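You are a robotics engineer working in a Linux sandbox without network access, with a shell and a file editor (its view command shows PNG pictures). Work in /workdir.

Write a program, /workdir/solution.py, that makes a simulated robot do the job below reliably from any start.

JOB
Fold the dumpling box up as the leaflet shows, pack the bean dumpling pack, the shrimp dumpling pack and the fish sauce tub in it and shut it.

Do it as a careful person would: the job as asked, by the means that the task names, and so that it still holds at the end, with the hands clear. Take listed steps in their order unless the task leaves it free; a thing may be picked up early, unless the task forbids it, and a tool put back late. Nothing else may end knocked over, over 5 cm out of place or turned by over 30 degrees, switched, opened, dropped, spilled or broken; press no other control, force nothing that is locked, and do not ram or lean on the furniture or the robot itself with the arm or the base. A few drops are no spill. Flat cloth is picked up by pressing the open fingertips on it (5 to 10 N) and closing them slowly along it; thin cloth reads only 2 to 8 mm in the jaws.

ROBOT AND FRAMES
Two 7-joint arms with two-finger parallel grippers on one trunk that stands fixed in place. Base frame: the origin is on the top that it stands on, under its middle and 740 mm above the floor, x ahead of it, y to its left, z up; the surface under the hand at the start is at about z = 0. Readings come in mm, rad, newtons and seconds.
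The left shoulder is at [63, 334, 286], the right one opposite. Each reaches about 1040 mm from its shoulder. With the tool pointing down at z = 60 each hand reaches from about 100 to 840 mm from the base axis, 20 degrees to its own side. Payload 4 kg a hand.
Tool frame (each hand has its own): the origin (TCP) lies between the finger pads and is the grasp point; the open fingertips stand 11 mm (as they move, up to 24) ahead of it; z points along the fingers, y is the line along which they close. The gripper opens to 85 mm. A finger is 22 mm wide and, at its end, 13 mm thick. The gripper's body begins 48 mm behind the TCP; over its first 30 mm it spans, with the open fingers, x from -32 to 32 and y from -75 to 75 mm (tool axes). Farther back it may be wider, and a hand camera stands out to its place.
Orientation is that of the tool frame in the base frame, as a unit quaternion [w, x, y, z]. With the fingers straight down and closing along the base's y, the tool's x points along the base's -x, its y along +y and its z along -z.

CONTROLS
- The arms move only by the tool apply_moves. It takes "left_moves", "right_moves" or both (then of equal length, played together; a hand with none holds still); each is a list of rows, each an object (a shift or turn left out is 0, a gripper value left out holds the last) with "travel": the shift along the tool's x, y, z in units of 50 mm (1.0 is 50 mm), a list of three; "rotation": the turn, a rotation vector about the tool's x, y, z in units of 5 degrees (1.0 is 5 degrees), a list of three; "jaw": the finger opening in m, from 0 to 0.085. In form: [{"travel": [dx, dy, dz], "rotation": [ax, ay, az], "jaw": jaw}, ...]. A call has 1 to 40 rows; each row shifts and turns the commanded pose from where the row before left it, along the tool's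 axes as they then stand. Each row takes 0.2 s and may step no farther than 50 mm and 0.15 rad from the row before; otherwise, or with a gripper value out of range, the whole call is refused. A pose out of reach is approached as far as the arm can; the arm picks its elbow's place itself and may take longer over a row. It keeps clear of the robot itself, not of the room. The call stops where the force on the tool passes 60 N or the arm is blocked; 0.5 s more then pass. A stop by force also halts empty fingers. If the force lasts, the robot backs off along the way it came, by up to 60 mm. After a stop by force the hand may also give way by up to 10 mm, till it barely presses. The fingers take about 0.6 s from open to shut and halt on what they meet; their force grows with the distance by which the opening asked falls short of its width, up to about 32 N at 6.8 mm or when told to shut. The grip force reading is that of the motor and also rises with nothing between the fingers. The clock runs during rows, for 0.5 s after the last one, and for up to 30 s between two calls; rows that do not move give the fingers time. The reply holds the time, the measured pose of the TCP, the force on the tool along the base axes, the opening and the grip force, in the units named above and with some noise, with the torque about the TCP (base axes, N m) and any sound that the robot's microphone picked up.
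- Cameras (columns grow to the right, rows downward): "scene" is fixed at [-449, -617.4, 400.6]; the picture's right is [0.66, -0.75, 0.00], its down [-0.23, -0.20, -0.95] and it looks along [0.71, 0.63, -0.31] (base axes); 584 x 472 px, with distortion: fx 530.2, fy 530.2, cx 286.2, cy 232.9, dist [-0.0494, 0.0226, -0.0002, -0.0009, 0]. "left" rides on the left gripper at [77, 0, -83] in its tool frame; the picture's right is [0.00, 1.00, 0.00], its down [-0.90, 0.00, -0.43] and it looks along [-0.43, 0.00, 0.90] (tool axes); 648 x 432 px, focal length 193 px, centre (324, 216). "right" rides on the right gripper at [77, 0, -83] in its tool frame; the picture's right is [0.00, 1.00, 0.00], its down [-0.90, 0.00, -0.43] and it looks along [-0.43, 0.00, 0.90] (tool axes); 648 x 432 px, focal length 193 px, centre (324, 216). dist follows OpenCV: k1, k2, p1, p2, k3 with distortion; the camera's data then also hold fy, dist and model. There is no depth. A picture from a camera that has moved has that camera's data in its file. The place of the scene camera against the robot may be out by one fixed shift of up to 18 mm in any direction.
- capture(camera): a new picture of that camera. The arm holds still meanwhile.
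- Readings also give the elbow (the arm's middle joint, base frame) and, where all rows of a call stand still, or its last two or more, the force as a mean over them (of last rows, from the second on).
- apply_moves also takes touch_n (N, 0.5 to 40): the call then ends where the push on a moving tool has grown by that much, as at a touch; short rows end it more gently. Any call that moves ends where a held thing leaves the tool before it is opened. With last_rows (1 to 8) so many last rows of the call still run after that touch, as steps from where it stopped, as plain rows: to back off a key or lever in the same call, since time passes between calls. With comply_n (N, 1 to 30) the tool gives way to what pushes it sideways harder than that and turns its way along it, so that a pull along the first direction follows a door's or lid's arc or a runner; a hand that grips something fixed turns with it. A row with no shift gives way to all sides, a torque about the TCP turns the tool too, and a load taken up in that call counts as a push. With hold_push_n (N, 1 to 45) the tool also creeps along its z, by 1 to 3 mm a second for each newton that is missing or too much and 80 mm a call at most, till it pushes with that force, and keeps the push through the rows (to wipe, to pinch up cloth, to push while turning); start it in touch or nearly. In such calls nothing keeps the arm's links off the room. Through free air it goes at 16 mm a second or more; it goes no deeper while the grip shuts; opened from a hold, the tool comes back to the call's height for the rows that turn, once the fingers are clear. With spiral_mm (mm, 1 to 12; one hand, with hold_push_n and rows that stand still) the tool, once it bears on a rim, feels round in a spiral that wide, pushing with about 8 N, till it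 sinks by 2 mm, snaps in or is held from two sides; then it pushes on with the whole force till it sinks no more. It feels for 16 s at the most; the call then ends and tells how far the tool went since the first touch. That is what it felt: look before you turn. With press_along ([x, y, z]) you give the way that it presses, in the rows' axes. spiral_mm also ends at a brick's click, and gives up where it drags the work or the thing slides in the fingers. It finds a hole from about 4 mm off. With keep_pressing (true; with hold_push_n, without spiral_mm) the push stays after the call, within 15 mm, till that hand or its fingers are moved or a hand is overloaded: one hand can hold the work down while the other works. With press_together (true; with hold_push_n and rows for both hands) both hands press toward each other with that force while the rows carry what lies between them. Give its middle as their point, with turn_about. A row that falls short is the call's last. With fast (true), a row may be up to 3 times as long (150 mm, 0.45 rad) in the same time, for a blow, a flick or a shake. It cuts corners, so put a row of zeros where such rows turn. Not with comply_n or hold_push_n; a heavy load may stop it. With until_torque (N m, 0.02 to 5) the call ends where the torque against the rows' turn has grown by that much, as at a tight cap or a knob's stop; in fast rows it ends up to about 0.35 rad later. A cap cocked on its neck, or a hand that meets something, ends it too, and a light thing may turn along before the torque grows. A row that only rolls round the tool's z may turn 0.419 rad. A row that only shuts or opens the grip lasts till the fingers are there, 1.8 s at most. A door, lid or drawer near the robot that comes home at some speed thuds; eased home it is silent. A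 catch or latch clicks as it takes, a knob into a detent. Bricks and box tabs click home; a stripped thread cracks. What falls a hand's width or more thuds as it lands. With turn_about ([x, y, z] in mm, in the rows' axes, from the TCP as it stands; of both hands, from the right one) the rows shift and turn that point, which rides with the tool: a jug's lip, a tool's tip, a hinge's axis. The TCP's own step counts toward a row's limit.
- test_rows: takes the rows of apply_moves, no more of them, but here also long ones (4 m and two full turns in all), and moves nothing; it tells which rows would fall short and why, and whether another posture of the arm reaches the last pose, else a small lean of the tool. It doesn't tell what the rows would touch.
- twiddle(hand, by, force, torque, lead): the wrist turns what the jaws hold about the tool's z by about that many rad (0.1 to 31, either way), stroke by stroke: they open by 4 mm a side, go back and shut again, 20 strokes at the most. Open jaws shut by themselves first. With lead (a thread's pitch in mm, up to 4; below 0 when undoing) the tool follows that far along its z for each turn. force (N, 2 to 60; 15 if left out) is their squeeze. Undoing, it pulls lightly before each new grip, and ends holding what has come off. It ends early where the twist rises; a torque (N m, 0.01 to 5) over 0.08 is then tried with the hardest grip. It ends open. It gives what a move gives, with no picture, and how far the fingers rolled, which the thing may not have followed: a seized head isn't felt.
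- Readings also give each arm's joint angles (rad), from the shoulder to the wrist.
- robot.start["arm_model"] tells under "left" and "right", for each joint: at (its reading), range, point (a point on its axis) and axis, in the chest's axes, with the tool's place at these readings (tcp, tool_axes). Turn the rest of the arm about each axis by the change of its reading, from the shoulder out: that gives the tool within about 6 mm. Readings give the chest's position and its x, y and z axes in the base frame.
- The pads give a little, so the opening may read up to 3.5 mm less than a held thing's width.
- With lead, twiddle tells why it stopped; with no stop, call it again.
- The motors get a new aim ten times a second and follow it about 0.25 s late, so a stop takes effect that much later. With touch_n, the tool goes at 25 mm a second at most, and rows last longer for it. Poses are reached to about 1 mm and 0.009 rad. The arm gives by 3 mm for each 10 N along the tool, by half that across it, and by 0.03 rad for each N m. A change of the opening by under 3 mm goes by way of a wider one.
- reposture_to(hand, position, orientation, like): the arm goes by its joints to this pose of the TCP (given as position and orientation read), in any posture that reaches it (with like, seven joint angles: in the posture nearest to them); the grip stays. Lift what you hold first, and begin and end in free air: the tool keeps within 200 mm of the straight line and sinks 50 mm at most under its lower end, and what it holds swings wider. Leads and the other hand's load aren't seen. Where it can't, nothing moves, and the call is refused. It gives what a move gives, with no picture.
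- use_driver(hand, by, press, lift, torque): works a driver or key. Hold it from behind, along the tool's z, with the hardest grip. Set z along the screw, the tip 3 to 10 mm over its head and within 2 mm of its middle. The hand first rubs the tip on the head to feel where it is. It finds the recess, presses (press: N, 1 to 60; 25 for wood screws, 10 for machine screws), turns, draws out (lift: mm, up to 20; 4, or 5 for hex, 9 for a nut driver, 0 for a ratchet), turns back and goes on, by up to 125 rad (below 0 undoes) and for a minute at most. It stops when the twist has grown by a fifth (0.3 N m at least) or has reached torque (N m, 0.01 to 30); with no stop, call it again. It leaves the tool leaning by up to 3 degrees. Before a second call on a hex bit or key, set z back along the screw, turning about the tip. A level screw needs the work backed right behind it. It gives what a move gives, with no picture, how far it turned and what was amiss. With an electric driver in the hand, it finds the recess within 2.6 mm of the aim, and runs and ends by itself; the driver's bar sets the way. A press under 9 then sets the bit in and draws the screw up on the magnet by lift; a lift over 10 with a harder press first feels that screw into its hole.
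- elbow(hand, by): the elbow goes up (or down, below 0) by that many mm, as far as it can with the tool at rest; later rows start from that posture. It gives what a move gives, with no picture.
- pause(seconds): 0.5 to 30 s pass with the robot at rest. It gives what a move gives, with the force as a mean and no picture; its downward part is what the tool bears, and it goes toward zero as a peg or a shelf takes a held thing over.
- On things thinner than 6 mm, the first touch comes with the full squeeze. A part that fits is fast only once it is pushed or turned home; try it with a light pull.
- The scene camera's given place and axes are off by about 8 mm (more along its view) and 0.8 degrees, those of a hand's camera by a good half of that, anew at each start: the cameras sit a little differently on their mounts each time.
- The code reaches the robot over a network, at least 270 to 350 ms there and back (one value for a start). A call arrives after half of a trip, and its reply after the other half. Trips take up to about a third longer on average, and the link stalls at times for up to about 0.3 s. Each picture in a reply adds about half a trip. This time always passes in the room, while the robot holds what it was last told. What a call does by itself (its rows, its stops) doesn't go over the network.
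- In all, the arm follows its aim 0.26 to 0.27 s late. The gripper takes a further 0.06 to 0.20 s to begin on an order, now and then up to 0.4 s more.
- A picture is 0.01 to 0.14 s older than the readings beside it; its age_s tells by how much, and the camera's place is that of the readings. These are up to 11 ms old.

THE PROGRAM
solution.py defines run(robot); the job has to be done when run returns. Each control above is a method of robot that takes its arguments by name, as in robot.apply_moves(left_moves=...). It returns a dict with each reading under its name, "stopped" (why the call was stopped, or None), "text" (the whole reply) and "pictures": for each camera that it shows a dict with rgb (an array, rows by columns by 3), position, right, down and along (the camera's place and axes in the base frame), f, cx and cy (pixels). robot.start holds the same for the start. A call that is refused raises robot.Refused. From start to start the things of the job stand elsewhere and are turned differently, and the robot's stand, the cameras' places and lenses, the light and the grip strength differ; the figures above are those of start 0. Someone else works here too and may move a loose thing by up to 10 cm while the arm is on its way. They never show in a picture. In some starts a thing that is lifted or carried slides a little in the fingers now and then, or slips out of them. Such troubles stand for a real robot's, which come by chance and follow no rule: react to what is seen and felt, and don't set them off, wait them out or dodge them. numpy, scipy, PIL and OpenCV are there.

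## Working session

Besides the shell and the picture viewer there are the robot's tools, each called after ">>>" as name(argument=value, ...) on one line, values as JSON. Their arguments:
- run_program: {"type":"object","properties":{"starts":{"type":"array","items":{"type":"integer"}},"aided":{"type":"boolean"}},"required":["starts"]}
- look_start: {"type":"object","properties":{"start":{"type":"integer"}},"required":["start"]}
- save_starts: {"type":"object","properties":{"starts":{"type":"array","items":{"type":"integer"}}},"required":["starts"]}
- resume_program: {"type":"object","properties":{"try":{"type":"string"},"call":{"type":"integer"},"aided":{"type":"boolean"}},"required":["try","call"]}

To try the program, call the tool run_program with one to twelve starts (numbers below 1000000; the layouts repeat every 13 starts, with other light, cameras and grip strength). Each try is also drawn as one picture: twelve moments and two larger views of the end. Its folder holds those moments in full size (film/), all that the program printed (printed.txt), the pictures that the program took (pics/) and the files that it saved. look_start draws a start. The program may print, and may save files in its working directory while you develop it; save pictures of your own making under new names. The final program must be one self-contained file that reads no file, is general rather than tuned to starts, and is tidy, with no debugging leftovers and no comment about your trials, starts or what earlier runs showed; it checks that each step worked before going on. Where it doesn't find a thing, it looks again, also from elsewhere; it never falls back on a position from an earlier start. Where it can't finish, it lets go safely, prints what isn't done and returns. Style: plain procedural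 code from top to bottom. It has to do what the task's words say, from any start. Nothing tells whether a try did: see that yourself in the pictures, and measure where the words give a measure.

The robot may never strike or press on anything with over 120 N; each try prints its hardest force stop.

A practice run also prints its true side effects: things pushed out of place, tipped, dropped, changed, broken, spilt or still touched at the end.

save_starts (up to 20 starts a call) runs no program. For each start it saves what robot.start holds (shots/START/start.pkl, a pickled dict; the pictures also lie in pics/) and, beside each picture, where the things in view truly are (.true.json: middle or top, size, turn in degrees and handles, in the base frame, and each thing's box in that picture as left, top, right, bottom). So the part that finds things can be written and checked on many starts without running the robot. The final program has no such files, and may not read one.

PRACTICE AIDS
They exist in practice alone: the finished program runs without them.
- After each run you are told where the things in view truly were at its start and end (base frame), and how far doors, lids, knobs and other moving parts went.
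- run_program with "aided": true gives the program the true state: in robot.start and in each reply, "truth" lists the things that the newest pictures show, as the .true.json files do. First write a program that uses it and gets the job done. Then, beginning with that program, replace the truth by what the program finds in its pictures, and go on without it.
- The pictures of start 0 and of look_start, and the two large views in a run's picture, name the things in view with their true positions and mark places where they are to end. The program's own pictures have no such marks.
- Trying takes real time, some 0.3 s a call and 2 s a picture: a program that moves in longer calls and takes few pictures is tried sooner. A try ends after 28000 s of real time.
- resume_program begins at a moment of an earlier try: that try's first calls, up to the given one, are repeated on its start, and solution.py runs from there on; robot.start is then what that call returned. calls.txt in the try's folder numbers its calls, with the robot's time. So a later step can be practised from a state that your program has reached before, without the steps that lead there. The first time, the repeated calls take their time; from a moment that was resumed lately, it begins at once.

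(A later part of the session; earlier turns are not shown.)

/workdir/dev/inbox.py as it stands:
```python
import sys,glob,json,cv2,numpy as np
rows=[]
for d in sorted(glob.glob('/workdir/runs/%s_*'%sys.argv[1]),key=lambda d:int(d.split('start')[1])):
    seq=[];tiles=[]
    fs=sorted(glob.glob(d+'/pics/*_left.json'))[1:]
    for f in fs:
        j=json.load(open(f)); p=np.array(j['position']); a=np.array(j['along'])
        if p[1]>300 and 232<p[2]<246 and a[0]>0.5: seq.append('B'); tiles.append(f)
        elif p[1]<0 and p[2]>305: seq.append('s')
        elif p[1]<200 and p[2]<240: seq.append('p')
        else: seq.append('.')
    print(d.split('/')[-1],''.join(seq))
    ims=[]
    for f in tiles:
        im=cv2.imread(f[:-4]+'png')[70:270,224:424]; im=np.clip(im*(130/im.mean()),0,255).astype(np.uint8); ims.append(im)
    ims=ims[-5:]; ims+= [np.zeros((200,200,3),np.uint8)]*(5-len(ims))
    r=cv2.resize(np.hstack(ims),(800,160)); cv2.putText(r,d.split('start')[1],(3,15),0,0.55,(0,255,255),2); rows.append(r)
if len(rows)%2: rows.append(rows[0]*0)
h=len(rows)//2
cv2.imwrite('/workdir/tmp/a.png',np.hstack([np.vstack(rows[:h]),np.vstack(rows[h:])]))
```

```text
truly, at the start (base frame, mm): dumpling box middle [144.0, 151.0, 1.0], turned -105.0 degrees; bean dumpling pack middle [27.0, -220.0, 9.0], turned -80.0 degrees; dumpling box inside top [147.0, 150.0, 2.0], turned -105.0 degrees; shrimp dumpling pack middle [147.0, -188.0, 9.0], turned 92.0 degrees; fish sauce tub middle [236.0, -163.0, 9.0], turned 120.0 degrees; leaflet middle [397.0, -276.0, 133.0], turned -90.0 degrees; dumpling box tuck flap middle [392.0, 84.0, 1.0], turned to -0.0 degrees (shut 90.0, open 0.0); dumpling box left lid wing middle [339.0, 206.0, 1.0], turned to 0.0 degrees (shut 90.0,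 open 0.0); dumpling box lid middle [311.0, 106.0, 1.0], turned to -0.0 degrees (shut 90.0, open 0.0); dumpling box left back ear middle [254.0, 232.0, 1.0], turned to 0.0 degrees (shut 90.0, open 0.0); dumpling box right lid wing middle [285.0, 6.0, 1.0], turned to 0.0 degrees (shut 90.0, open 0.0); dumpling box back wall middle [228.0, 129.0, 1.0], turned to -0.0 degrees (shut 90.0, open 0.0); dumpling box right back ear middle [199.0, 26.0, 1.0], turned to 0.0 degrees (shut 90.0, open 0.0); dumpling box left outer wall middle [175.0, 267.0, 1.0], turned to -0.0 degrees (shut 90.0, open 0.0); dumpling box left wall top middle [184.0, 302.0, 1.0], turned to 0.0 degrees (shut 90.0, open 0.0); dumpling box left inner wall middle [193.0, 337.0, 1.0], turned to 0.0 degrees (shut 90.0, open 0.0)
truly, at the end (base frame, mm): dumpling box left wall top middle [440.0, 432.0, 69.0], turned to 90.2 degrees (shut 90.0, open 0.0); dumpling box lid middle [446.0, 348.0, 69.0], turned to 94.1 degrees (shut 90.0, open 0.0); dumpling box tuck flap middle [392.0, 348.0, 37.0], turned to 85.3 degrees (shut 90.0, open 0.0); dumpling box left lid wing middle [445.0, 422.0, 43.0], turned to 98.9 degrees (shut 90.0, open 0.0); dumpling box front wall middle [388.0, 348.0, 35.0], turned to 91.0 degrees (shut 90.0, open 0.0); dumpling box left inner wall middle [440.0, 429.0, 36.0], turned to 89.2 degrees (shut 90.0, open 0.0); dumpling box left outer wall middle [440.0, 434.0, 35.0], turned to 89.6 degrees (shut 90.0, open 0.0); dumpling box right wall top middle [441.0, 264.0, 69.0], turned to 88.4 degrees (shut 90.0, open 0.0); dumpling box back wall middle [496.0, 348.0, 35.0], turned to 86.4 degrees (shut 90.0, open 0.0); dumpling box right lid wing middle [446.0, 273.0, 43.0], turned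 to 96.1 degrees (shut 90.0, open 0.0); dumpling box right inner wall middle [441.0, 267.0, 36.0], turned to 91.0 degrees (shut 90.0, open 0.0); dumpling box right outer wall middle [441.0, 262.0, 35.0], turned to 89.6 degrees (shut 90.0, open 0.0)
truly, parts that move: dumpling box tuck flap turns from 90 (shut) to 0 (open) degrees: -0 at the start, -0 to 113.2 on the way, 85.3 at the end; dumpling box left lid wing turns from 90 (shut) to 0 (open) degrees: 0 at the start, 0 to 172 on the way, 98.9 at the end; dumpling box lid turns from 90 (shut) to 0 (open) degrees: -0 at the start, -2.1 to 94.1 on the way, 94.1 at the end; dumpling box left back ear turns from 90 (shut) to 0 (open) degrees: 0 at the start, 0 to 172 on the way, 89.5 at the end; dumpling box right lid wing turns from 90 (shut) to 0 (open) degrees: 0 at the start, 0 to 172 on the way, 96.1 at the end; dumpling box back wall turns from 90 (shut) to 0 (open) degrees: -0 at the start, -0.1 to 90.1 on the way, 86.4 at the end; dumpling box right back ear turns from 90 (shut) to 0 (open) degrees: 0 at the start, 0 to 172 on the way, 89.5 at the end; dumpling box left outer wall turns from 90 (shut) to 0 (open) degrees: -0 at the start, -0.1 to 90.4 on the way, 89.6 at the end
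The box is folded, packed and shut.

start 6004: the program ran to its end; ended at 816 s after 348 calls; force stops 0; side effects: none; picture: runs/082_start6004/film.png
truly, at the start (base frame, mm): dumpling box middle [188.0, 205.0, 1.0], turned -79.0 degrees; bean dumpling pack middle [66.0, -217.0, 9.0], turned 157.0 degrees; dumpling box inside top [192.0, 206.0, 2.0], turned -79.0 degrees; shrimp dumpling pack middle [113.0, -58.0, 9.0], turned 48.0 degrees; fish sauce tub middle [206.0, -122.0, 9.0], turned 9.0 degrees; leaflet middle [394.0, -143.0, 133.0], turned -91.0 degrees; dumpling box lid middle [359.0, 238.0, 1.0], turned to -0.0 degrees (shut 90.0, open 0.0); dumpling box tuck flap middle [441.0, 253.0, 1.0], turned to -0.0 degrees (shut 90.0, open 0.0); dumpling box left lid wing middle [340.0, 339.0, 1.0], turned to 0.0 degrees (shut 90.0, open 0.0); dumpling box back wall middle [274.0, 221.0, 1.0], turned to -0.0 degrees (shut 90.0, open 0.0); dumpling box right lid wing middle [379.0, 137.0, 1.0], turned to 0.0 degrees (shut 90.0, open 0.0); dumpling box left back ear middle [252.0, 326.0, 1.0], turned to 0.0 degrees (shut 90.0, open 0.0); dumpling box right back ear middle [293.0, 116.0, 1.0], turned to 0.0 degrees (shut 90.0, open 0.0); dumpling box right inner wall middle [225.0, 16.0, 1.0], turned to 0.0 degrees (shut 90.0, open 0.0); dumpling box right wall top middle [218.0, 51.0, 1.0], turned to 0.0 degrees (shut 90.0, open 0.0); dumpling box left outer wall middle [166.0, 323.0, 1.0], turned to -0.0 degrees (shut 90.0, open 0.0)
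truly, at the end (base frame, mm): dumpling box left wall top middle [442.0, 438.0, 69.0], turned to 89.8 degrees (shut 90.0, open 0.0); dumpling box lid middle [446.0, 355.0, 68.0], turned to 92.7 degrees (shut 90.0, open 0.0); dumpling box tuck flap middle [393.0, 354.0, 37.0], turned to 86.8 degrees (shut 90.0, open 0.0); dumpling box left lid wing middle [446.0, 428.0, 43.0], turned to 98.8 degrees (shut 90.0, open 0.0); dumpling box front wall middle [389.0, 354.0, 35.0], turned to 90.2 degrees (shut 90.0, open 0.0); dumpling box left inner wall middle [442.0, 436.0, 36.0], turned to 89.6 degrees (shut 90.0, open 0.0); dumpling box left outer wall middle [442.0, 441.0, 35.0], turned to 89.6 degrees (shut 90.0, open 0.0); dumpling box right wall top middle [443.0, 271.0, 69.0], turned to 88.3 degrees (shut 90.0, open 0.0); dumpling box right lid wing middle [446.0, 282.0, 43.0], turned to 100.6 degrees (shut 90.0, open 0.0); dumpling box back wall middle [497.0, 355.0, 35.0], turned to 88.0 degrees (shut 90.0, open 0.0); dumpling box right inner wall middle [443.0, 274.0, 36.0], turned to 91.1 degrees (shut 90.0, open 0.0); dumpling box right outer wall middle [443.0, 269.0, 35.0], turned to 89.6 degrees (shut 90.0, open 0.0); leaflet middle [394.0, -143.0, 133.0], turned -91.0 degrees
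truly, parts that move: dumpling box lid turns from 90 (shut) to 0 (open) degrees: -0 at the start, -1.4 to 92.7 on the way, 92.7 at the end; dumpling box tuck flap turns from 90 (shut) to 0 (open) degrees: -0 at the start, -0 to 113.1 on the way, 86.8 at the end; dumpling box left lid wing turns from 90 (shut) to 0 (open) degrees: 0 at the start, 0 to 172 on the way, 98.8 at the end; dumpling box back wall turns from 90 (shut) to 0 (open) degrees: -0 at the start, -0.1 to 90.1 on the way, 88 at the end; dumpling box right lid wing turns from 90 (shut) to 0 (open) degrees: 0 at the start, 0 to 172 on the way, 100.6 at the end; dumpling box left back ear turns from 90 (shut) to 0 (open) degrees: 0 at the start, 0 to 172 on the way, 89.5 at the end; dumpling box right back ear turns from 90 (shut) to 0 (open) degrees: 0 at the start, 0 to 172 on the way, 89.5 at the end; dumpling box right inner wall turns from 90 (shut) to 0 (open) degrees: 0 at the start, 0 to 106.1 on the way, 91.1 at the end
The box is folded, packed and shut.

start 6005: the program ran to its end; ended at 849 s after 361 calls; force stops 0; side effects: none; picture: runs/082_start6005/film.png
truly, at the start (base frame, mm): dumpling box middle [103.0, 153.0, 1.0], turned -83.0 degrees; bean dumpling pack middle [156.0, -285.0, 9.0], turned -176.0 degrees; dumpling box inside top [107.0, 154.0, 2.0], turned -83.0 degrees; shrimp dumpling pack middle [110.0, -155.0, 9.0], turned -179.0 degrees; fish sauce tub middle [203.0, -127.0, 9.0], turned 0.0 degrees; leaflet middle [387.0, -228.0, 133.0], turned -89.0 degrees; dumpling box right lid wing middle [289.0, 73.0, 1.0], turned to 0.0 degrees (shut 90.0, open 0.0); dumpling box tuck flap middle [358.0, 185.0, 1.0], turned to -0.0 degrees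 (shut 90.0, open 0.0); dumpling box lid middle [276.0, 175.0, 1.0], turned to -0.0 degrees (shut 90.0, open 0.0); dumpling box right back ear middle [202.0, 58.0, 1.0], turned to 0.0 degrees (shut 90.0, open 0.0); dumpling box back wall middle [190.0, 164.0, 1.0], turned to -0.0 degrees (shut 90.0, open 0.0); dumpling box left lid wing middle [263.0, 277.0, 1.0], turned to 0.0 degrees (shut 90.0, open 0.0); dumpling box right outer wall middle [118.0, 34.0, 1.0], turned to -0.0 degrees (shut 90.0, open 0.0); dumpling box right wall top middle [123.0, -2.0, 1.0], turned to 0.0 degrees (shut 90.0, open 0.0); dumpling box right inner wall middle [127.0, -37.0, 1.0], turned to 0.0 degrees (shut 90.0, open 0.0); dumpling box left back ear middle [175.0, 270.0, 1.0], turned to 0.0 degrees (shut 90.0, open 0.0)
truly, at the end (base frame, mm): dumpling box left wall top middle [442.0, 429.0, 69.0], turned to 91.7 degrees (shut 90.0, open 0.0); dumpling box lid middle [445.0, 345.0, 68.0], turned to 91.6 degrees (shut 90.0, open 0.0); dumpling box left lid wing middle [444.0, 419.0, 43.0], turned to 98.9 degrees (shut 90.0, open 0.0); dumpling box tuck flap middle [393.0, 345.0, 37.0], turned to 87.9 degrees (shut 90.0, open 0.0); dumpling box front wall middle [390.0, 345.0, 35.0], turned to 90.1 degrees (shut 90.0, open 0.0); dumpling box left inner wall middle [442.0, 426.0, 35.0], turned to 87.6 degrees (shut 90.0, open 0.0); dumpling box left outer wall middle [442.0, 431.0, 35.0], turned to 89.6 degrees (shut 90.0, open 0.0); dumpling box right wall top middle [444.0, 262.0, 69.0], turned to 89.0 degrees (shut 90.0, open 0.0); dumpling box back wall middle [497.0, 346.0, 35.0], turned to 89.1 degrees (shut 90.0, open 0.0); dumpling box right lid wing middle [446.0, 270.0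, 43.0], turned to 95.6 degrees (shut 90.0, open 0.0); dumpling box right inner wall middle [444.0, 265.0, 36.0], turned to 90.3 degrees (shut 90.0, open 0.0); dumpling box right outer wall middle [444.0, 259.0, 35.0], turned to 89.6 degrees (shut 90.0, open 0.0); leaflet middle [387.0, -228.0, 133.0], turned -89.0 degrees
truly, parts that move: dumpling box right lid wing turns from 90 (shut) to 0 (open) degrees: 0 at the start, 0 to 172 on the way, 95.6 at the end; dumpling box tuck flap turns from 90 (shut) to 0 (open) degrees: -0 at the start, -0 to 113.2 on the way, 87.9 at the end; dumpling box lid turns from 90 (shut) to 0 (open) degrees: -0 at the start, -1.6 to 91.6 on the way, 91.6 at the end; dumpling box right back ear turns from 90 (shut) to 0 (open) degrees: 0 at the start, 0 to 172 on the way, 89.5 at the end; dumpling box back wall turns from 90 (shut) to 0 (open) degrees: -0 at the start, -0.1 to 90.1 on the way, 89.1 at the end; dumpling box left lid wing turns from 90 (shut) to 0 (open) degrees: 0 at the start, 0 to 172 on the way, 98.9 at the end; dumpling box right outer wall turns from 90 (shut) to 0 (open) degrees: -0 at the start, -0.1 to 90.4 on the way, 89.6 at the end; dumpling box right wall top turns from 90 (shut) to 0 (open) degrees: 0 at the start, 0 to 103 on the way, 89 at the end
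The box is folded, packed and shut.

start 6006: the program ran to its end; ended at 795 s after 338 calls; force stops 0; side effects: none; picture: runs/082_start6006/film.png
truly, at the start (base frame, mm): dumpling box middle [168.0, 161.0, 1.0], turned -90.0 degrees; bean dumpling pack middle [183.0, -280.0, 9.0], turned 75.0 degrees; dumpling box inside top [172.0, 161.0, 2.0], turned -90.0 degrees; shrimp dumpling pack middle [122.0, -185.0, 9.0], turned 179.0 degrees; fish sauce tub middle [15.0, -201.0, 9.0], turned -102.0 degrees; leaflet middle [394.0, -228.0, 133.0], turned -89.0 degrees; dumpling box right lid wing middle [342.0, 58.0, 1.0], turned to 0.0 degrees (shut 90.0, open 0.0); dumpling box lid middle [341.0, 161.0, 1.0], turned to -0.0 degrees (shut 90.0, open 0.0); dumpling box tuck flap middle [425.0, 162.0, 1.0], turned to -0.0 degrees (shut 90.0, open 0.0); dumpling box right back ear middle [254.0, 54.0, 1.0], turned to 0.0 degrees (shut 90.0, open 0.0); dumpling box back wall middle [255.0, 161.0, 1.0], turned to -0.0 degrees (shut 90.0, open 0.0); dumpling box left lid wing middle [342.0, 264.0, 1.0], turned to 0.0 degrees (shut 90.0, open 0.0); dumpling box right outer wall middle [168.0, 41.0, 1.0], turned to -0.0 degrees (shut 90.0, open 0.0); dumpling box right wall top middle [168.0, 4.0, 1.0], turned to 0.0 degrees (shut 90.0, open 0.0); dumpling box right inner wall middle [168.0, -31.0, 1.0], turned to 0.0 degrees (shut 90.0, open 0.0); dumpling box left back ear middle [253.0, 268.0, 1.0], turned to 0.0 degrees (shut 90.0, open 0.0)
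truly, at the end (base frame, mm): dumpling box left wall top middle [444.0, 428.0, 69.0], turned to 91.0 degrees (shut 90.0, open 0.0); dumpling box lid middle [446.0, 344.0, 69.0], turned to 90.7 degrees (shut 90.0, open 0.0); dumpling box left lid wing middle [445.0, 418.0, 43.0], turned to 98.8 degrees (shut 90.0, open 0.0); dumpling box tuck flap middle [393.0, 344.0, 37.0], turned to 88.9 degrees (shut 90.0, open 0.0); dumpling box front wall middle [391.0, 344.0, 35.0], turned to 90.1 degrees (shut 90.0, open 0.0); dumpling box left inner wall middle [444.0, 425.0, 36.0], turned to 88.3 degrees (shut 90.0, open 0.0); dumpling box left outer wall middle [444.0, 430.0, 35.0], turned to 89.6 degrees (shut 90.0, open 0.0); dumpling box right wall top middle [445.0, 260.0, 69.0], turned to 89.4 degrees (shut 90.0, open 0.0); dumpling box back wall middle [498.0, 345.0, 35.0], turned to 89.7 degrees (shut 90.0, open 0.0); dumpling box right lid wing middle [446.0, 269.0, 43.0], turned to 95.5 degrees (shut 90.0, open 0.0); dumpling box right inner wall middle [445.0, 263.0, 36.0], turned to 90.0 degrees (shut 90.0, open 0.0); dumpling box right outer wall middle [445.0, 258.0, 35.0], turned to 89.6 degrees (shut 90.0, open 0.0); leaflet middle [394.0, -228.0, 133.0], turned -89.0 degrees
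truly, parts that move: dumpling box right lid wing turns from 90 (shut) to 0 (open) degrees: 0 at the start, 0 to 172 on the way, 95.5 at the end; dumpling box lid turns from 90 (shut) to 0 (open) degrees: -0 at the start, -2 to 90.7 on the way, 90.7 at the end; dumpling box tuck flap turns from 90 (shut) to 0 (open) degrees: -0 at the start, -0 to 113 on the way, 88.9 at the end; dumpling box right back ear turns from 90 (shut) to 0 (open) degrees: 0 at the start, 0 to 172 on the way, 89.5 at the end; dumpling box back wall turns from 90 (shut) to 0 (open) degrees: -0 at the start, -0.1 to 90.1 on the way, 89.7 at the end; dumpling box left lid wing turns from 90 (shut) to 0 (open) degrees: 0 at the start, 0 to 172 on the way, 98.8 at the end; dumpling box right outer wall turns from 90 (shut) to 0 (open) degrees: -0 at the start, -0.1 to 90.4 on the way, 89.6 at the end; dumpling box right wall top turns from 90 (shut) to 0 (open) degrees: 0 at the start, 0 to 102.9 on the way, 89.4 at the end
The box is folded, packed and shut.

start 6007: the program ran to its end; ended at 833 s after 348 calls; force stops 0; side effects: none; picture: runs/082_start6007/film.png
truly, at the start (base frame, mm): dumpling box middle [123.0, 165.0, 1.0], turned -99.0 degrees; bean dumpling pack middle [178.0, -255.0, 9.0], turned 60.0 degrees; dumpling box inside top [127.0, 164.0, 2.0], turned -99.0 degrees; shrimp dumpling pack middle [78.0, -226.0, 9.0], turned 120.0 degrees; fish sauce tub middle [164.0, -104.0, 9.0], turned -105.0 degrees; leaflet middle [355.0, -289.0, 133.0], turned -95.0 degrees; dumpling box tuck flap middle [377.0, 126.0, 1.0], turned to -0.0 degrees (shut 90.0, open 0.0); dumpling box lid middle [295.0, 138.0, 1.0], turned to -0.0 degrees (shut 90.0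, open 0.0); dumpling box left lid wing middle [311.0, 240.0, 1.0], turned to 0.0 degrees (shut 90.0, open 0.0); dumpling box right lid wing middle [280.0, 36.0, 1.0], turned to 0.0 degrees (shut 90.0, open 0.0); dumpling box back wall middle [209.0, 152.0, 1.0], turned to -0.0 degrees (shut 90.0, open 0.0); dumpling box left back ear middle [224.0, 258.0, 1.0], turned to 0.0 degrees (shut 90.0, open 0.0); dumpling box right back ear middle [191.0, 46.0, 1.0], turned to 0.0 degrees (shut 90.0, open 0.0); dumpling box left outer wall middle [141.0, 283.0, 1.0], turned to -0.0 degrees (shut 90.0, open 0.0); dumpling box left wall top middle [147.0, 319.0, 1.0], turned to 0.0 degrees (shut 90.0, open 0.0); dumpling box left inner wall middle [152.0, 355.0, 1.0], turned to 0.0 degrees (shut 90.0, open 0.0)
truly, at the end (base frame, mm): dumpling box left wall top middle [439.0, 426.0, 69.0], turned to 91.1 degrees (shut 90.0, open 0.0); dumpling box lid middle [444.0, 342.0, 69.0], turned to 90.9 degrees (shut 90.0, open 0.0); dumpling box left lid wing middle [441.0, 415.0, 44.0], turned to 100.8 degrees (shut 90.0, open 0.0); dumpling box tuck flap middle [391.0, 340.0, 38.0], turned to 88.6 degrees (shut 90.0, open 0.0); dumpling box front wall middle [388.0, 340.0, 35.0], turned to 90.4 degrees (shut 90.0, open 0.0); dumpling box left inner wall middle [439.0, 423.0, 36.0], turned to 88.3 degrees (shut 90.0, open 0.0); dumpling box left outer wall middle [439.0, 428.0, 35.0], turned to 89.6 degrees (shut 90.0, open 0.0); dumpling box right wall top middle [444.0, 258.0, 69.0], turned to 88.9 degrees (shut 90.0, open 0.0); dumpling box back wall middle [496.0, 343.0, 35.0], turned to 89.0 degrees (shut 90.0, open 0.0); dumpling box right lid wing middle [446.0, 267.0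, 44.0], turned to 95.9 degrees (shut 90.0, open 0.0); dumpling box right inner wall middle [444.0, 261.0, 36.0], turned to 90.5 degrees (shut 90.0, open 0.0); dumpling box right outer wall middle [444.0, 256.0, 35.0], turned to 89.6 degrees (shut 90.0, open 0.0)
truly, parts that move: dumpling box tuck flap turns from 90 (shut) to 0 (open) degrees: -0 at the start, -0 to 112.8 on the way, 88.6 at the end; dumpling box lid turns from 90 (shut) to 0 (open) degrees: -0 at the start, -1.4 to 90.9 on the way, 90.9 at the end; dumpling box left lid wing turns from 90 (shut) to 0 (open) degrees: 0 at the start, 0 to 172 on the way, 100.8 at the end; dumpling box right lid wing turns from 90 (shut) to 0 (open) degrees: 0 at the start, 0 to 172 on the way, 95.9 at the end; dumpling box back wall turns from 90 (shut) to 0 (open) degrees: -0 at the start, -0 to 90.2 on the way, 89 at the end; dumpling box left back ear turns from 90 (shut) to 0 (open) degrees: 0 at the start, 0 to 172 on the way, 89.5 at the end; dumpling box right back ear turns from 90 (shut) to 0 (open) degrees: 0 at the start, 0 to 172 on the way, 89.5 at the end; dumpling box left outer wall turns from 90 (shut) to 0 (open) degrees: -0 at the start, -0 to 90.4 on the way, 89.6 at the end
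The box is folded, packed and shut.

start 6008: the program ran to its end; ended at 786 s after 344 calls; force stops 0; side effects: none; picture: runs/082_start6008/film.png
truly, at the start (base frame, mm): dumpling box middle [70.0, 164.0, 1.0], turned -109.0 degrees; bean dumpling pack middle [114.0, -64.0, 9.0], turned -71.0 degrees; shrimp dumpling pack middle [121.0, -166.0, 9.0], turned -157.0 degrees; fish sauce tub middle [9.0, -230.0, 9.0], turned -99.0 degrees; leaflet middle [343.0, -206.0, 133.0], turned -90.0 degrees; dumpling box tuck flap middle [314.0, 82.0, 1.0], turned to -0.0 degrees (shut 90.0, open 0.0); dumpling box left lid wing middle [268.0, 206.0, 1.0], turned to 0.0 degrees (shut 90.0, open 0.0); dumpling box lid middle [235.0, 109.0, 1.0], turned to -0.0 degrees (shut 90.0, open 0.0); dumpling box right lid wing middle [203.0, 11.0, 1.0], turned to 0.0 degrees (shut 90.0, open 0.0); dumpling box left back ear middle [186.0, 238.0, 1.0], turned to 0.0 degrees (shut 90.0, open 0.0); dumpling box back wall middle [153.0, 136.0, 1.0], turned to -0.0 degrees (shut 90.0, open 0.0); dumpling box right back ear middle [117.0, 35.0, 1.0], turned to 0.0 degrees (shut 90.0, open 0.0); dumpling box left outer wall middle [108.0, 278.0, 1.0], turned to -0.0 degrees (shut 90.0, open 0.0); dumpling box left wall top middle [120.0, 312.0, 1.0], turned to 0.0 degrees (shut 90.0, open 0.0); dumpling box left inner wall middle [131.0, 346.0, 1.0], turned to 0.0 degrees (shut 90.0, open 0.0); dumpling box right inner wall middle [9.0, -18.0, 1.0], turned to 0.0 degrees (shut 90.0, open 0.0)
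truly, at the end (base frame, mm): dumpling box left wall top middle [389.0, 482.0, 69.0], turned to 89.8 degrees (shut 90.0, open 0.0); dumpling box lid middle [394.0, 398.0, 68.0], turned to 92.0 degrees (shut 90.0, open 0.0); dumpling box left lid wing middle [391.0, 472.0, 43.0], turned to 98.5 degrees (shut 90.0, open 0.0); dumpling box tuck flap middle [341.0, 397.0, 37.0], turned to 87.5 degrees (shut 90.0, open 0.0); dumpling box front wall middle [338.0, 396.0, 35.0], turned to 90.1 degrees (shut 90.0, open 0.0); dumpling box left inner wall middle [389.0, 479.0, 36.0], turned to 89.6 degrees (shut 90.0, open 0.0); dumpling box left outer wall middle [389.0, 484.0, 35.0], turned to 89.6 degrees (shut 90.0, open 0.0); dumpling box right wall top middle [394.0, 314.0, 69.0], turned to 88.5 degrees (shut 90.0, open 0.0); dumpling box back wall middle [445.0, 400.0, 35.0], turned to 88.7 degrees (shut 90.0, open 0.0); dumpling box right lid wing middle [396.0, 323.0, 43.0], turned to 95.2 degrees (shut 90.0, open 0.0); dumpling box right inner wall middle [394.0, 317.0, 36.0], turned to 90.9 degrees (shut 90.0, open 0.0); dumpling box right outer wall middle [394.0, 312.0, 35.0], turned to 89.6 degrees (shut 90.0, open 0.0)
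truly, parts that move: dumpling box tuck flap turns from 90 (shut) to 0 (open) degrees: -0 at the start, -0 to 113.2 on the way, 87.5 at the end; dumpling box left lid wing turns from 90 (shut) to 0 (open) degrees: 0 at the start, 0 to 172 on the way, 98.5 at the end; dumpling box lid turns from 90 (shut) to 0 (open) degrees: -0 at the start, -1.5 to 92 on the way, 92 at the end; dumpling box right lid wing turns from 90 (shut) to 0 (open) degrees: 0 at the start, 0 to 172 on the way, 95.2 at the end; dumpling box left back ear turns from 90 (shut) to 0 (open) degrees: 0 at the start, 0 to 172 on the way, 89.5 at the end; dumpling box back wall turns from 90 (shut) to 0 (open) degrees: -0 at the start, -0 to 90.1 on the way, 88.7 at the end; dumpling box right back ear turns from 90 (shut) to 0 (open) degrees: 0 at the start, 0 to 172 on the way, 89.5 at the end; dumpling box left outer wall turns from 90 (shut) to 0 (open) degrees: -0 at the start, -0 to 90.4 on the way, 89.6 at the end
The box is folded, packed and shut.

start 6009: the program ran to its end; ended at 879 s after 385 calls; force stops 0; side effects: none; picture: runs/082_start6009/film.png
truly, at the start (base frame, mm): dumpling box middle [93.0, 164.0, 1.0], turned -108.0 degrees; bean dumpling pack middle [168.0, -77.0, 9.0], turned 36.0 degrees; dumpling box inside top [97.0, 163.0, 2.0], turned -108.0 degrees; shrimp dumpling pack middle [79.0, -206.0, 9.0], turned -174.0 degrees; fish sauce tub middle [215.0, 63.0, 11.0], turned 164.0 degrees; leaflet middle [371.0, -208.0, 133.0], turned -92.0 degrees; dumpling box tuck flap middle [337.0, 84.0, 1.0], turned to 0.0 degrees (shut 90.0, open 0.0); dumpling box right lid wing middle [227.0, 12.0, 1.0], turned to 0.0 degrees (shut 90.0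, open 0.0); dumpling box lid middle [258.0, 110.0, 1.0], turned to 0.0 degrees (shut 90.0, open 0.0); dumpling box right back ear middle [141.0, 36.0, 1.0], turned to 0.0 degrees (shut 90.0, open 0.0); dumpling box left lid wing middle [291.0, 208.0, 1.0], turned to 0.0 degrees (shut 90.0, open 0.0); dumpling box back wall middle [176.0, 137.0, 1.0], turned to -0.0 degrees (shut 90.0, open 0.0); dumpling box left back ear middle [208.0, 239.0, 1.0], turned to 0.0 degrees (shut 90.0, open 0.0); dumpling box right outer wall middle [56.0, 50.0, 1.0], turned to 0.0 degrees (shut 90.0, open 0.0); dumpling box right wall top middle [44.0, 15.0, 1.0], turned to 0.0 degrees (shut 90.0, open 0.0); dumpling box left inner wall middle [152.0, 347.0, 1.0], turned to 0.0 degrees (shut 90.0, open 0.0)
truly, at the end (base frame, mm): dumpling box left wall top middle [440.0, 428.0, 69.0], turned to 90.7 degrees (shut 90.0, open 0.0); dumpling box lid middle [445.0, 344.0, 69.0], turned to 91.3 degrees (shut 90.0, open 0.0); dumpling box left lid wing middle [442.0, 420.0, 43.0], turned to 95.2 degrees (shut 90.0, open 0.0); dumpling box tuck flap middle [392.0, 343.0, 38.0], turned to 88.3 degrees (shut 90.0, open 0.0); dumpling box front wall middle [389.0, 343.0, 35.0], turned to 90.5 degrees (shut 90.0, open 0.0); dumpling box left inner wall middle [440.0, 425.0, 36.0], turned to 88.7 degrees (shut 90.0, open 0.0); dumpling box left outer wall middle [440.0, 430.0, 35.0], turned to 89.6 degrees (shut 90.0, open 0.0); dumpling box right wall top middle [444.0, 261.0, 69.0], turned to 90.4 degrees (shut 90.0, open 0.0); dumpling box back wall middle [496.0, 346.0, 35.0], turned to 88.8 degrees (shut 90.0, open 0.0); dumpling box right lid wing middle [446.0, 269.0, 43.0], turned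 to 95.3 degrees (shut 90.0, open 0.0); dumpling box right inner wall middle [444.0, 263.0, 36.0], turned to 89.0 degrees (shut 90.0, open 0.0); dumpling box right outer wall middle [444.0, 258.0, 35.0], turned to 89.6 degrees (shut 90.0, open 0.0); leaflet middle [371.0, -208.0, 133.0], turned -92.0 degrees
truly, parts that move: dumpling box tuck flap turns from 90 (shut) to 0 (open) degrees: 0 at the start, 0 to 113.7 on the way, 88.3 at the end; dumpling box right lid wing turns from 90 (shut) to 0 (open) degrees: 0 at the start, 0 to 172 on the way, 95.3 at the end; dumpling box lid turns from 90 (shut) to 0 (open) degrees: 0 at the start, -2.6 to 91.3 on the way, 91.3 at the end; dumpling box right back ear turns from 90 (shut) to 0 (open) degrees: 0 at the start, 0 to 172 on the way, 89.5 at the end; dumpling box left lid wing turns from 90 (shut) to 0 (open) degrees: 0 at the start, 0 to 172 on the way, 95.2 at the end; dumpling box back wall turns from 90 (shut) to 0 (open) degrees: -0 at the start, -0.1 to 90.1 on the way, 88.8 at the end; dumpling box left back ear turns from 90 (shut) to 0 (open) degrees: 0 at the start, 0 to 172 on the way, 89.5 at the end; dumpling box right outer wall turns from 90 (shut) to 0 (open) degrees: 0 at the start, -1.7 to 90.4 on the way, 89.6 at the end
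The box is folded, packed and shut.

start 6010: the program ran to its end; ended at 822 s after 343 calls; force stops 0; side effects: none; picture: runs/082_start6010/film.png
truly, at the start (base frame, mm): dumpling box middle [51.0, 159.0, 1.0], turned -54.0 degrees; bean dumpling pack middle [43.0, -212.0, 9.0], turned 77.0 degrees; shrimp dumpling pack middle [182.0, -133.0, 9.0], turned -177.0 degrees; fish sauce tub middle [148.0, -301.0, 9.0], turned 4.0 degrees; leaflet middle [362.0, -221.0, 133.0], turned -85.0 degrees; dumpling box right lid wing middle [253.0, 178.0, 1.0], turned to 0.0 degrees (shut 90.0, open 0.0); dumpling box right back ear middle [183.0, 123.0, 1.0], turned to 0.0 degrees (shut 90.0, open 0.0); dumpling box right inner wall middle [163.0, 4.0, 1.0], turned to 0.0 degrees (shut 90.0, open 0.0); dumpling box right wall top middle [142.0, 33.0, 1.0], turned to 0.0 degrees (shut 90.0, open 0.0); dumpling box right outer wall middle [121.0, 62.0, 1.0], turned to -0.0 degrees (shut 90.0, open 0.0); cross slat middle [169.0, -585.0, 15.0], turned 0.0 degrees; dumpling box lid middle [192.0, 261.0, 1.0], turned to -0.0 degrees (shut 90.0, open 0.0); dumpling box tuck flap middle [259.0, 310.0, 1.0], turned to -0.0 degrees (shut 90.0, open 0.0); dumpling box back wall middle [122.0, 211.0, 1.0], turned to -0.0 degrees (shut 90.0, open 0.0)
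truly, at the end (base frame, mm): dumpling box left wall top middle [441.0, 432.0, 69.0], turned to 91.1 degrees (shut 90.0, open 0.0); dumpling box lid middle [445.0, 348.0, 69.0], turned to 90.5 degrees (shut 90.0, open 0.0); dumpling box left lid wing middle [443.0, 421.0, 44.0], turned to 99.3 degrees (shut 90.0, open 0.0); dumpling box tuck flap middle [392.0, 347.0, 38.0], turned to 89.1 degrees (shut 90.0, open 0.0); dumpling box front wall middle [390.0, 347.0, 35.0], turned to 90.4 degrees (shut 90.0, open 0.0); dumpling box left inner wall middle [441.0, 429.0, 36.0], turned to 88.3 degrees (shut 90.0, open 0.0); dumpling box left outer wall middle [441.0, 434.0, 35.0], turned to 89.6 degrees (shut 90.0, open 0.0); dumpling box right wall top middle [445.0, 264.0, 69.0], turned to 88.9 degrees (shut 90.0, open 0.0); dumpling box back wall middle [497.0, 349.0, 35.0], turned to 89.5 degrees (shut 90.0, open 0.0); dumpling box right lid wing middle [446.0, 273.0, 44.0], turned to 95.8 degrees (shut 90.0, open 0.0); dumpling box right inner wall middle [445.0, 267.0, 36.0], turned to 90.5 degrees (shut 90.0, open 0.0); dumpling box right outer wall middle [445.0, 262.0, 35.0], turned to 89.6 degrees (shut 90.0, open 0.0); leaflet middle [362.0, -221.0, 133.0], turned -85.0 degrees
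truly, parts that move: dumpling box right lid wing turns from 90 (shut) to 0 (open) degrees: 0 at the start, 0 to 172 on the way, 95.8 at the end; dumpling box right back ear turns from 90 (shut) to 0 (open) degrees: 0 at the start, 0 to 172 on the way, 89.5 at the end; dumpling box right inner wall turns from 90 (shut) to 0 (open) degrees: 0 at the start, 0 to 106 on the way, 90.5 at the end; dumpling box right wall top turns from 90 (shut) to 0 (open) degrees: 0 at the start, 0 to 103.1 on the way, 88.9 at the end; dumpling box right outer wall turns from 90 (shut) to 0 (open) degrees: -0 at the start, -0.1 to 90.4 on the way, 89.6 at the end; dumpling box lid turns from 90 (shut) to 0 (open) degrees: -0 at the start, -2.4 to 90.5 on the way, 90.5 at the end; dumpling box tuck flap turns from 90 (shut) to 0 (open) degrees: -0 at the start, -0 to 113.1 on the way, 89.1 at the end; dumpling box back wall turns from 90 (shut) to 0 (open) degrees: -0 at the start, -0.1 to 90.1 on the way, 89.5 at the end
The box is folded, packed and shut.

start 6011: the program ran to its end; ended at 935 s after 394 calls; force stops 0; side effects: none; picture: runs/082_start6011/film.png
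truly, at the start (base frame, mm): dumpling box middle [178.0, 130.0, 1.0], turned -75.0 degrees; bean dumpling pack middle [21.0, -162.0, 9.0], turned 168.0 degrees; dumpling box inside top [181.0, 131.0, 2.0], turned -75.0 degrees; shrimp dumpling pack middle [146.0, -169.0, 9.0], turned 118.0 degrees; fish sauce tub middle [162.0, -319.0, 9.0], turned 122.0 degrees; leaflet middle [379.0, -280.0, 133.0], turned -95.0 degrees; dumpling box right lid wing middle [373.0, 76.0, 1.0], turned to 0.0 degrees (shut 90.0, open 0.0); dumpling box right back ear middle [288.0, 49.0, 1.0], turned to 0.0 degrees (shut 90.0, open 0.0); dumpling box lid middle [346.0, 176.0, 1.0], turned to -0.0 degrees (shut 90.0, open 0.0); dumpling box back wall middle [262.0, 153.0, 1.0], turned to -0.0 degrees (shut 90.0, open 0.0); dumpling box tuck flap middle [426.0, 197.0, 1.0], turned to -0.0 degrees (shut 90.0, open 0.0); dumpling box right outer wall middle [209.0, 14.0, 1.0], turned to -0.0 degrees (shut 90.0, open 0.0); dumpling box right wall top middle [218.0, -21.0, 1.0], turned to 0.0 degrees (shut 90.0, open 0.0); dumpling box right inner wall middle [228.0, -55.0, 1.0], turned to 0.0 degrees (shut 90.0, open 0.0); dumpling box left lid wing middle [319.0, 275.0, 1.0], turned to 0.0 degrees (shut 90.0, open 0.0); dumpling box left back ear middle [233.0, 256.0, 1.0], turned to 0.0 degrees (shut 90.0, open 0.0)
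truly, at the end (base frame, mm): dumpling box middle [397.0, 293.0, 1.0], turned -99.0 degrees; dumpling box inside top [401.0, 293.0, 2.0], turned -99.0 degrees; shrimp dumpling pack middle [399.0, 300.0, 28.0], turned 163.0 degrees; fish sauce tub middle [400.0, 298.0, 46.0], turned -60.0 degrees; dumpling box left lid wing middle [410.0, 367.0, 96.0], turned to 94.9 degrees (shut 90.0, open 0.0); dumpling box left wall top middle [409.0, 376.0, 69.0], turned to 90.7 degrees (shut 90.0, open 0.0); dumpling box left outer wall middle [410.0, 378.0, 35.0], turned to 89.6 degrees (shut 90.0, open 0.0); dumpling box tuck flap middle [360.0, 299.0, 166.0], turned to 29.6 degrees (shut 90.0, open 0.0); dumpling box left inner wall middle [409.0, 373.0, 36.0], turned to 88.7 degrees (shut 90.0, open 0.0); dumpling box lid middle [419.0, 290.0, 111.0], turned to 36.7 degrees (shut 90.0, open 0.0); dumpling box front wall middle [344.0, 301.0, 35.0], turned to 89.5 degrees (shut 90.0, open 0.0); dumpling box right lid wing middle [387.0, 219.0, 96.0], turned to 95.2 degrees (shut 90.0, open 0.0); dumpling box right wall top middle [384.0, 210.0, 69.0], turned to 89.0 degrees (shut 90.0, open 0.0); dumpling box right outer wall middle [384.0, 208.0, 35.0], turned to 89.6 degrees (shut 90.0, open 0.0)
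truly, parts that move: dumpling box right lid wing turns from 90 (shut) to 0 (open) degrees: 0 at the start, 0 to 172 on the way, 95.2 at the end; dumpling box right back ear turns from 90 (shut) to 0 (open) degrees: 0 at the start, 0 to 172 on the way, 89.5 at the end; dumpling box lid turns from 90 (shut) to 0 (open) degrees: -0 at the start, -1 to 64.6 on the way, 36.7 at the end; dumpling box back wall turns from 90 (shut) to 0 (open) degrees: -0 at the start, -0.1 to 90.6 on the way, 89.8 at the end; dumpling box tuck flap turns from 90 (shut) to 0 (open) degrees: -0 at the start, -0 to 62 on the way, 29.6 at the end; dumpling box right outer wall turns from 90 (shut) to 0 (open) degrees: -0 at the start, -0.1 to 90.4 on the way, 89.6 at the end; dumpling box right wall top turns from 90 (shut) to 0 (open) degrees: 0 at the start, 0 to 103 on the way, 89 at the end; dumpling box right inner wall turns from 90 (shut) to 0 (open) degrees: 0 at the start, 0 to 106.6 on the way, 90.4 at the end
Stopped: the front wall could not be gripped. Not done: shut the lid
```

```bash
cd /workdir && cmp solution.py tmp/final_082.py && echo same && python3 dev/inbox.py 082; tail -62 runs/082_start6011/calls.txt | cut -c1-200; ls runs/082_start6011/pics | grep png | tail -6
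```

```text
same
082_start6000 .................spBspBspB....
082_start6001 .................spBspBspB....
082_start6002 .................spBspB.spB.spBspB....
082_start6003 .................spBspBspB....
082_start6004 .................spBspBspB....
082_start6005 .................spBspBspB....
082_start6006 .................spBspBspB....
082_start6007 .................spBspBspB....
082_start6008 .................spBspBspB....
082_start6009 ....sp..............spBspB.spBspB....
082_start6010 .................spBspBspB....
082_start6011 .................spBspBspB.spB.spB....
333 776.0 s apply_moves
334 778.9 s apply_moves
335 780.3 s apply_moves
336 782.4 s apply_moves
337 782.7 s capture
338 787.8 s apply_moves
339 789.9 s apply_moves
340 792.1 s apply_moves
341 794.4 s apply_moves
342 795.8 s apply_moves
343 804.1 s apply_moves
344 806.5 s apply_moves
345 809.2 s apply_moves
346 813.9 s apply_moves
347 816.3 s apply_moves
348 819.0 s apply_moves
349 820.6 s apply_moves
350 823.5 s apply_moves
351 824.9 s apply_moves
352 827.0 s apply_moves
353 827.3 s capture
354 830.0 s apply_moves
355 833.7 s apply_moves
356 835.8 s apply_moves
357 837.4 s apply_moves
358 839.4 s apply_moves
359 843.9 s apply_moves
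360 846.1 s apply_moves
361 848.4 s apply_moves
362 849.6 s apply_moves
363 853.5 s apply_moves
364 858.3 s apply_moves
365 860.8 s apply_moves
366 862.8 s apply_moves
367 864.3 s apply_moves
368 867.7 s apply_moves
369 869.7 s apply_moves
370 870.0 s capture
371 873.8 s apply_moves
372 876.8 s apply_moves
373 879.1 s apply_moves
374 881.3 s apply_moves
375 883.8 s apply_moves
376 886.6 s apply_moves
377 891.3 s apply_moves
378 893.8 s apply_moves
379 896.0 s apply_moves
380 897.4 s apply_moves
381 900.9 s apply_moves
382 902.8 s apply_moves
383 903.1 s capture
384 906.8 s apply_moves
385 909.8 s apply_moves
386 912.6 s apply_moves
387 914.2 s apply_moves
388 916.1 s apply_moves
389 918.3 s apply_moves
390 920.1 s apply_moves
391 925.2 s apply_moves
392 927.5 s apply_moves
393 929.1 s apply_moves
394 934.4 s apply_moves
367_left.png
369_left.png
386_left.png
403_right.png
421_left.png
435_left.png
```

View /workdir/tmp/a.png

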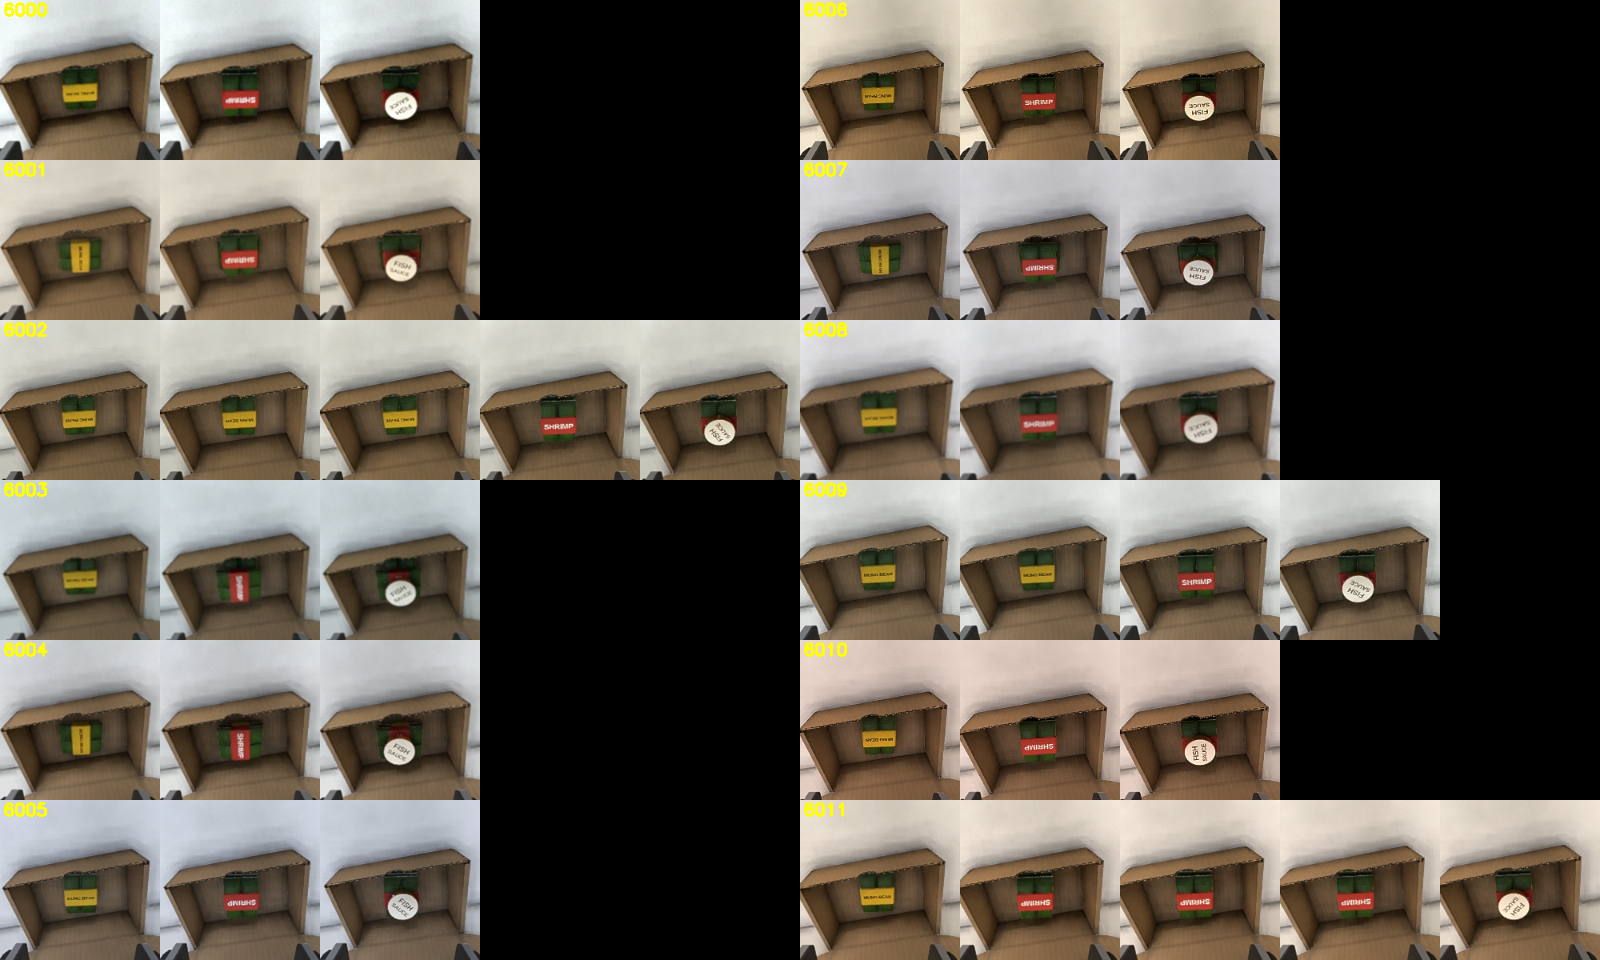

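```bash
cd /workdir && python3 - <<'E'
import cv2,numpy as np
d='runs/082_start6011/'
ims=[cv2.resize(cv2.imread(d+p),(648,432)) for p in ('pics/403_right.png','pics/421_left.png','pics/435_left.png')]
import glob
f=sorted(glob.glob(d+'film/*')); print(f[-3:])
ims+= [cv2.resize(cv2.imread(f[-1]),(648,432))]
cv2.imwrite('tmp/a.png',np.vstack([np.hstack(ims[:2]),np.hstack(ims[2:])]))
E
cat runs/082_start6011/printed.txt; cat dev/build.py
```

```text
['runs/082_start6011/film/09_724s.png', 'runs/082_start6011/film/10_804s.png', 'runs/082_start6011/film/11_935s.png']
Stopped: the front wall could not be gripped. Not done: shut the lid
"""build.py [final] | [RUN_DIR MARK body]"""
import sys, glob, re, ast
parts = sorted(glob.glob('/workdir/src/[a-y]_*.py'))
s = ''.join(open(p).read() for p in parts)
if sys.argv[1:] == ['final']:
    s = ''.join(l for l in s.splitlines(True) if not l.rstrip().endswith('#DEV'))
else:
    s += open('/workdir/src/z_dev.py').read()
    if len(sys.argv) == 2: s += '\ndef run(robot):\n    STATE.update(robot=robot, reply=robot.start, clicks=0)\n    try:\n        %s\n    except RuntimeError as e: print("FAULT", e)\n    mark("end")\n' % sys.argv[1]
    if len(sys.argv) > 2:
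        d = sorted(glob.glob('/workdir/runs/' + sys.argv[1] + '*'))[0]; n = int(sys.argv[2])
        s += '\ndef run(robot):\n    restore(robot, %r); DEV["n"] = %d\n    try:\n        %s\n    except RuntimeError as e: print("FAULT", e)\n    mark("end")\n' % (open('%s/state_%03d.pkl' % (d, n), 'rb').read(), n, sys.argv[3])
        print(d.split('/')[-1], [l for l in open(d + '/calls.txt') if l.split()[0] == str(n)])
ast.parse(s); open('/workdir/solution.py', 'w').write(s)
```

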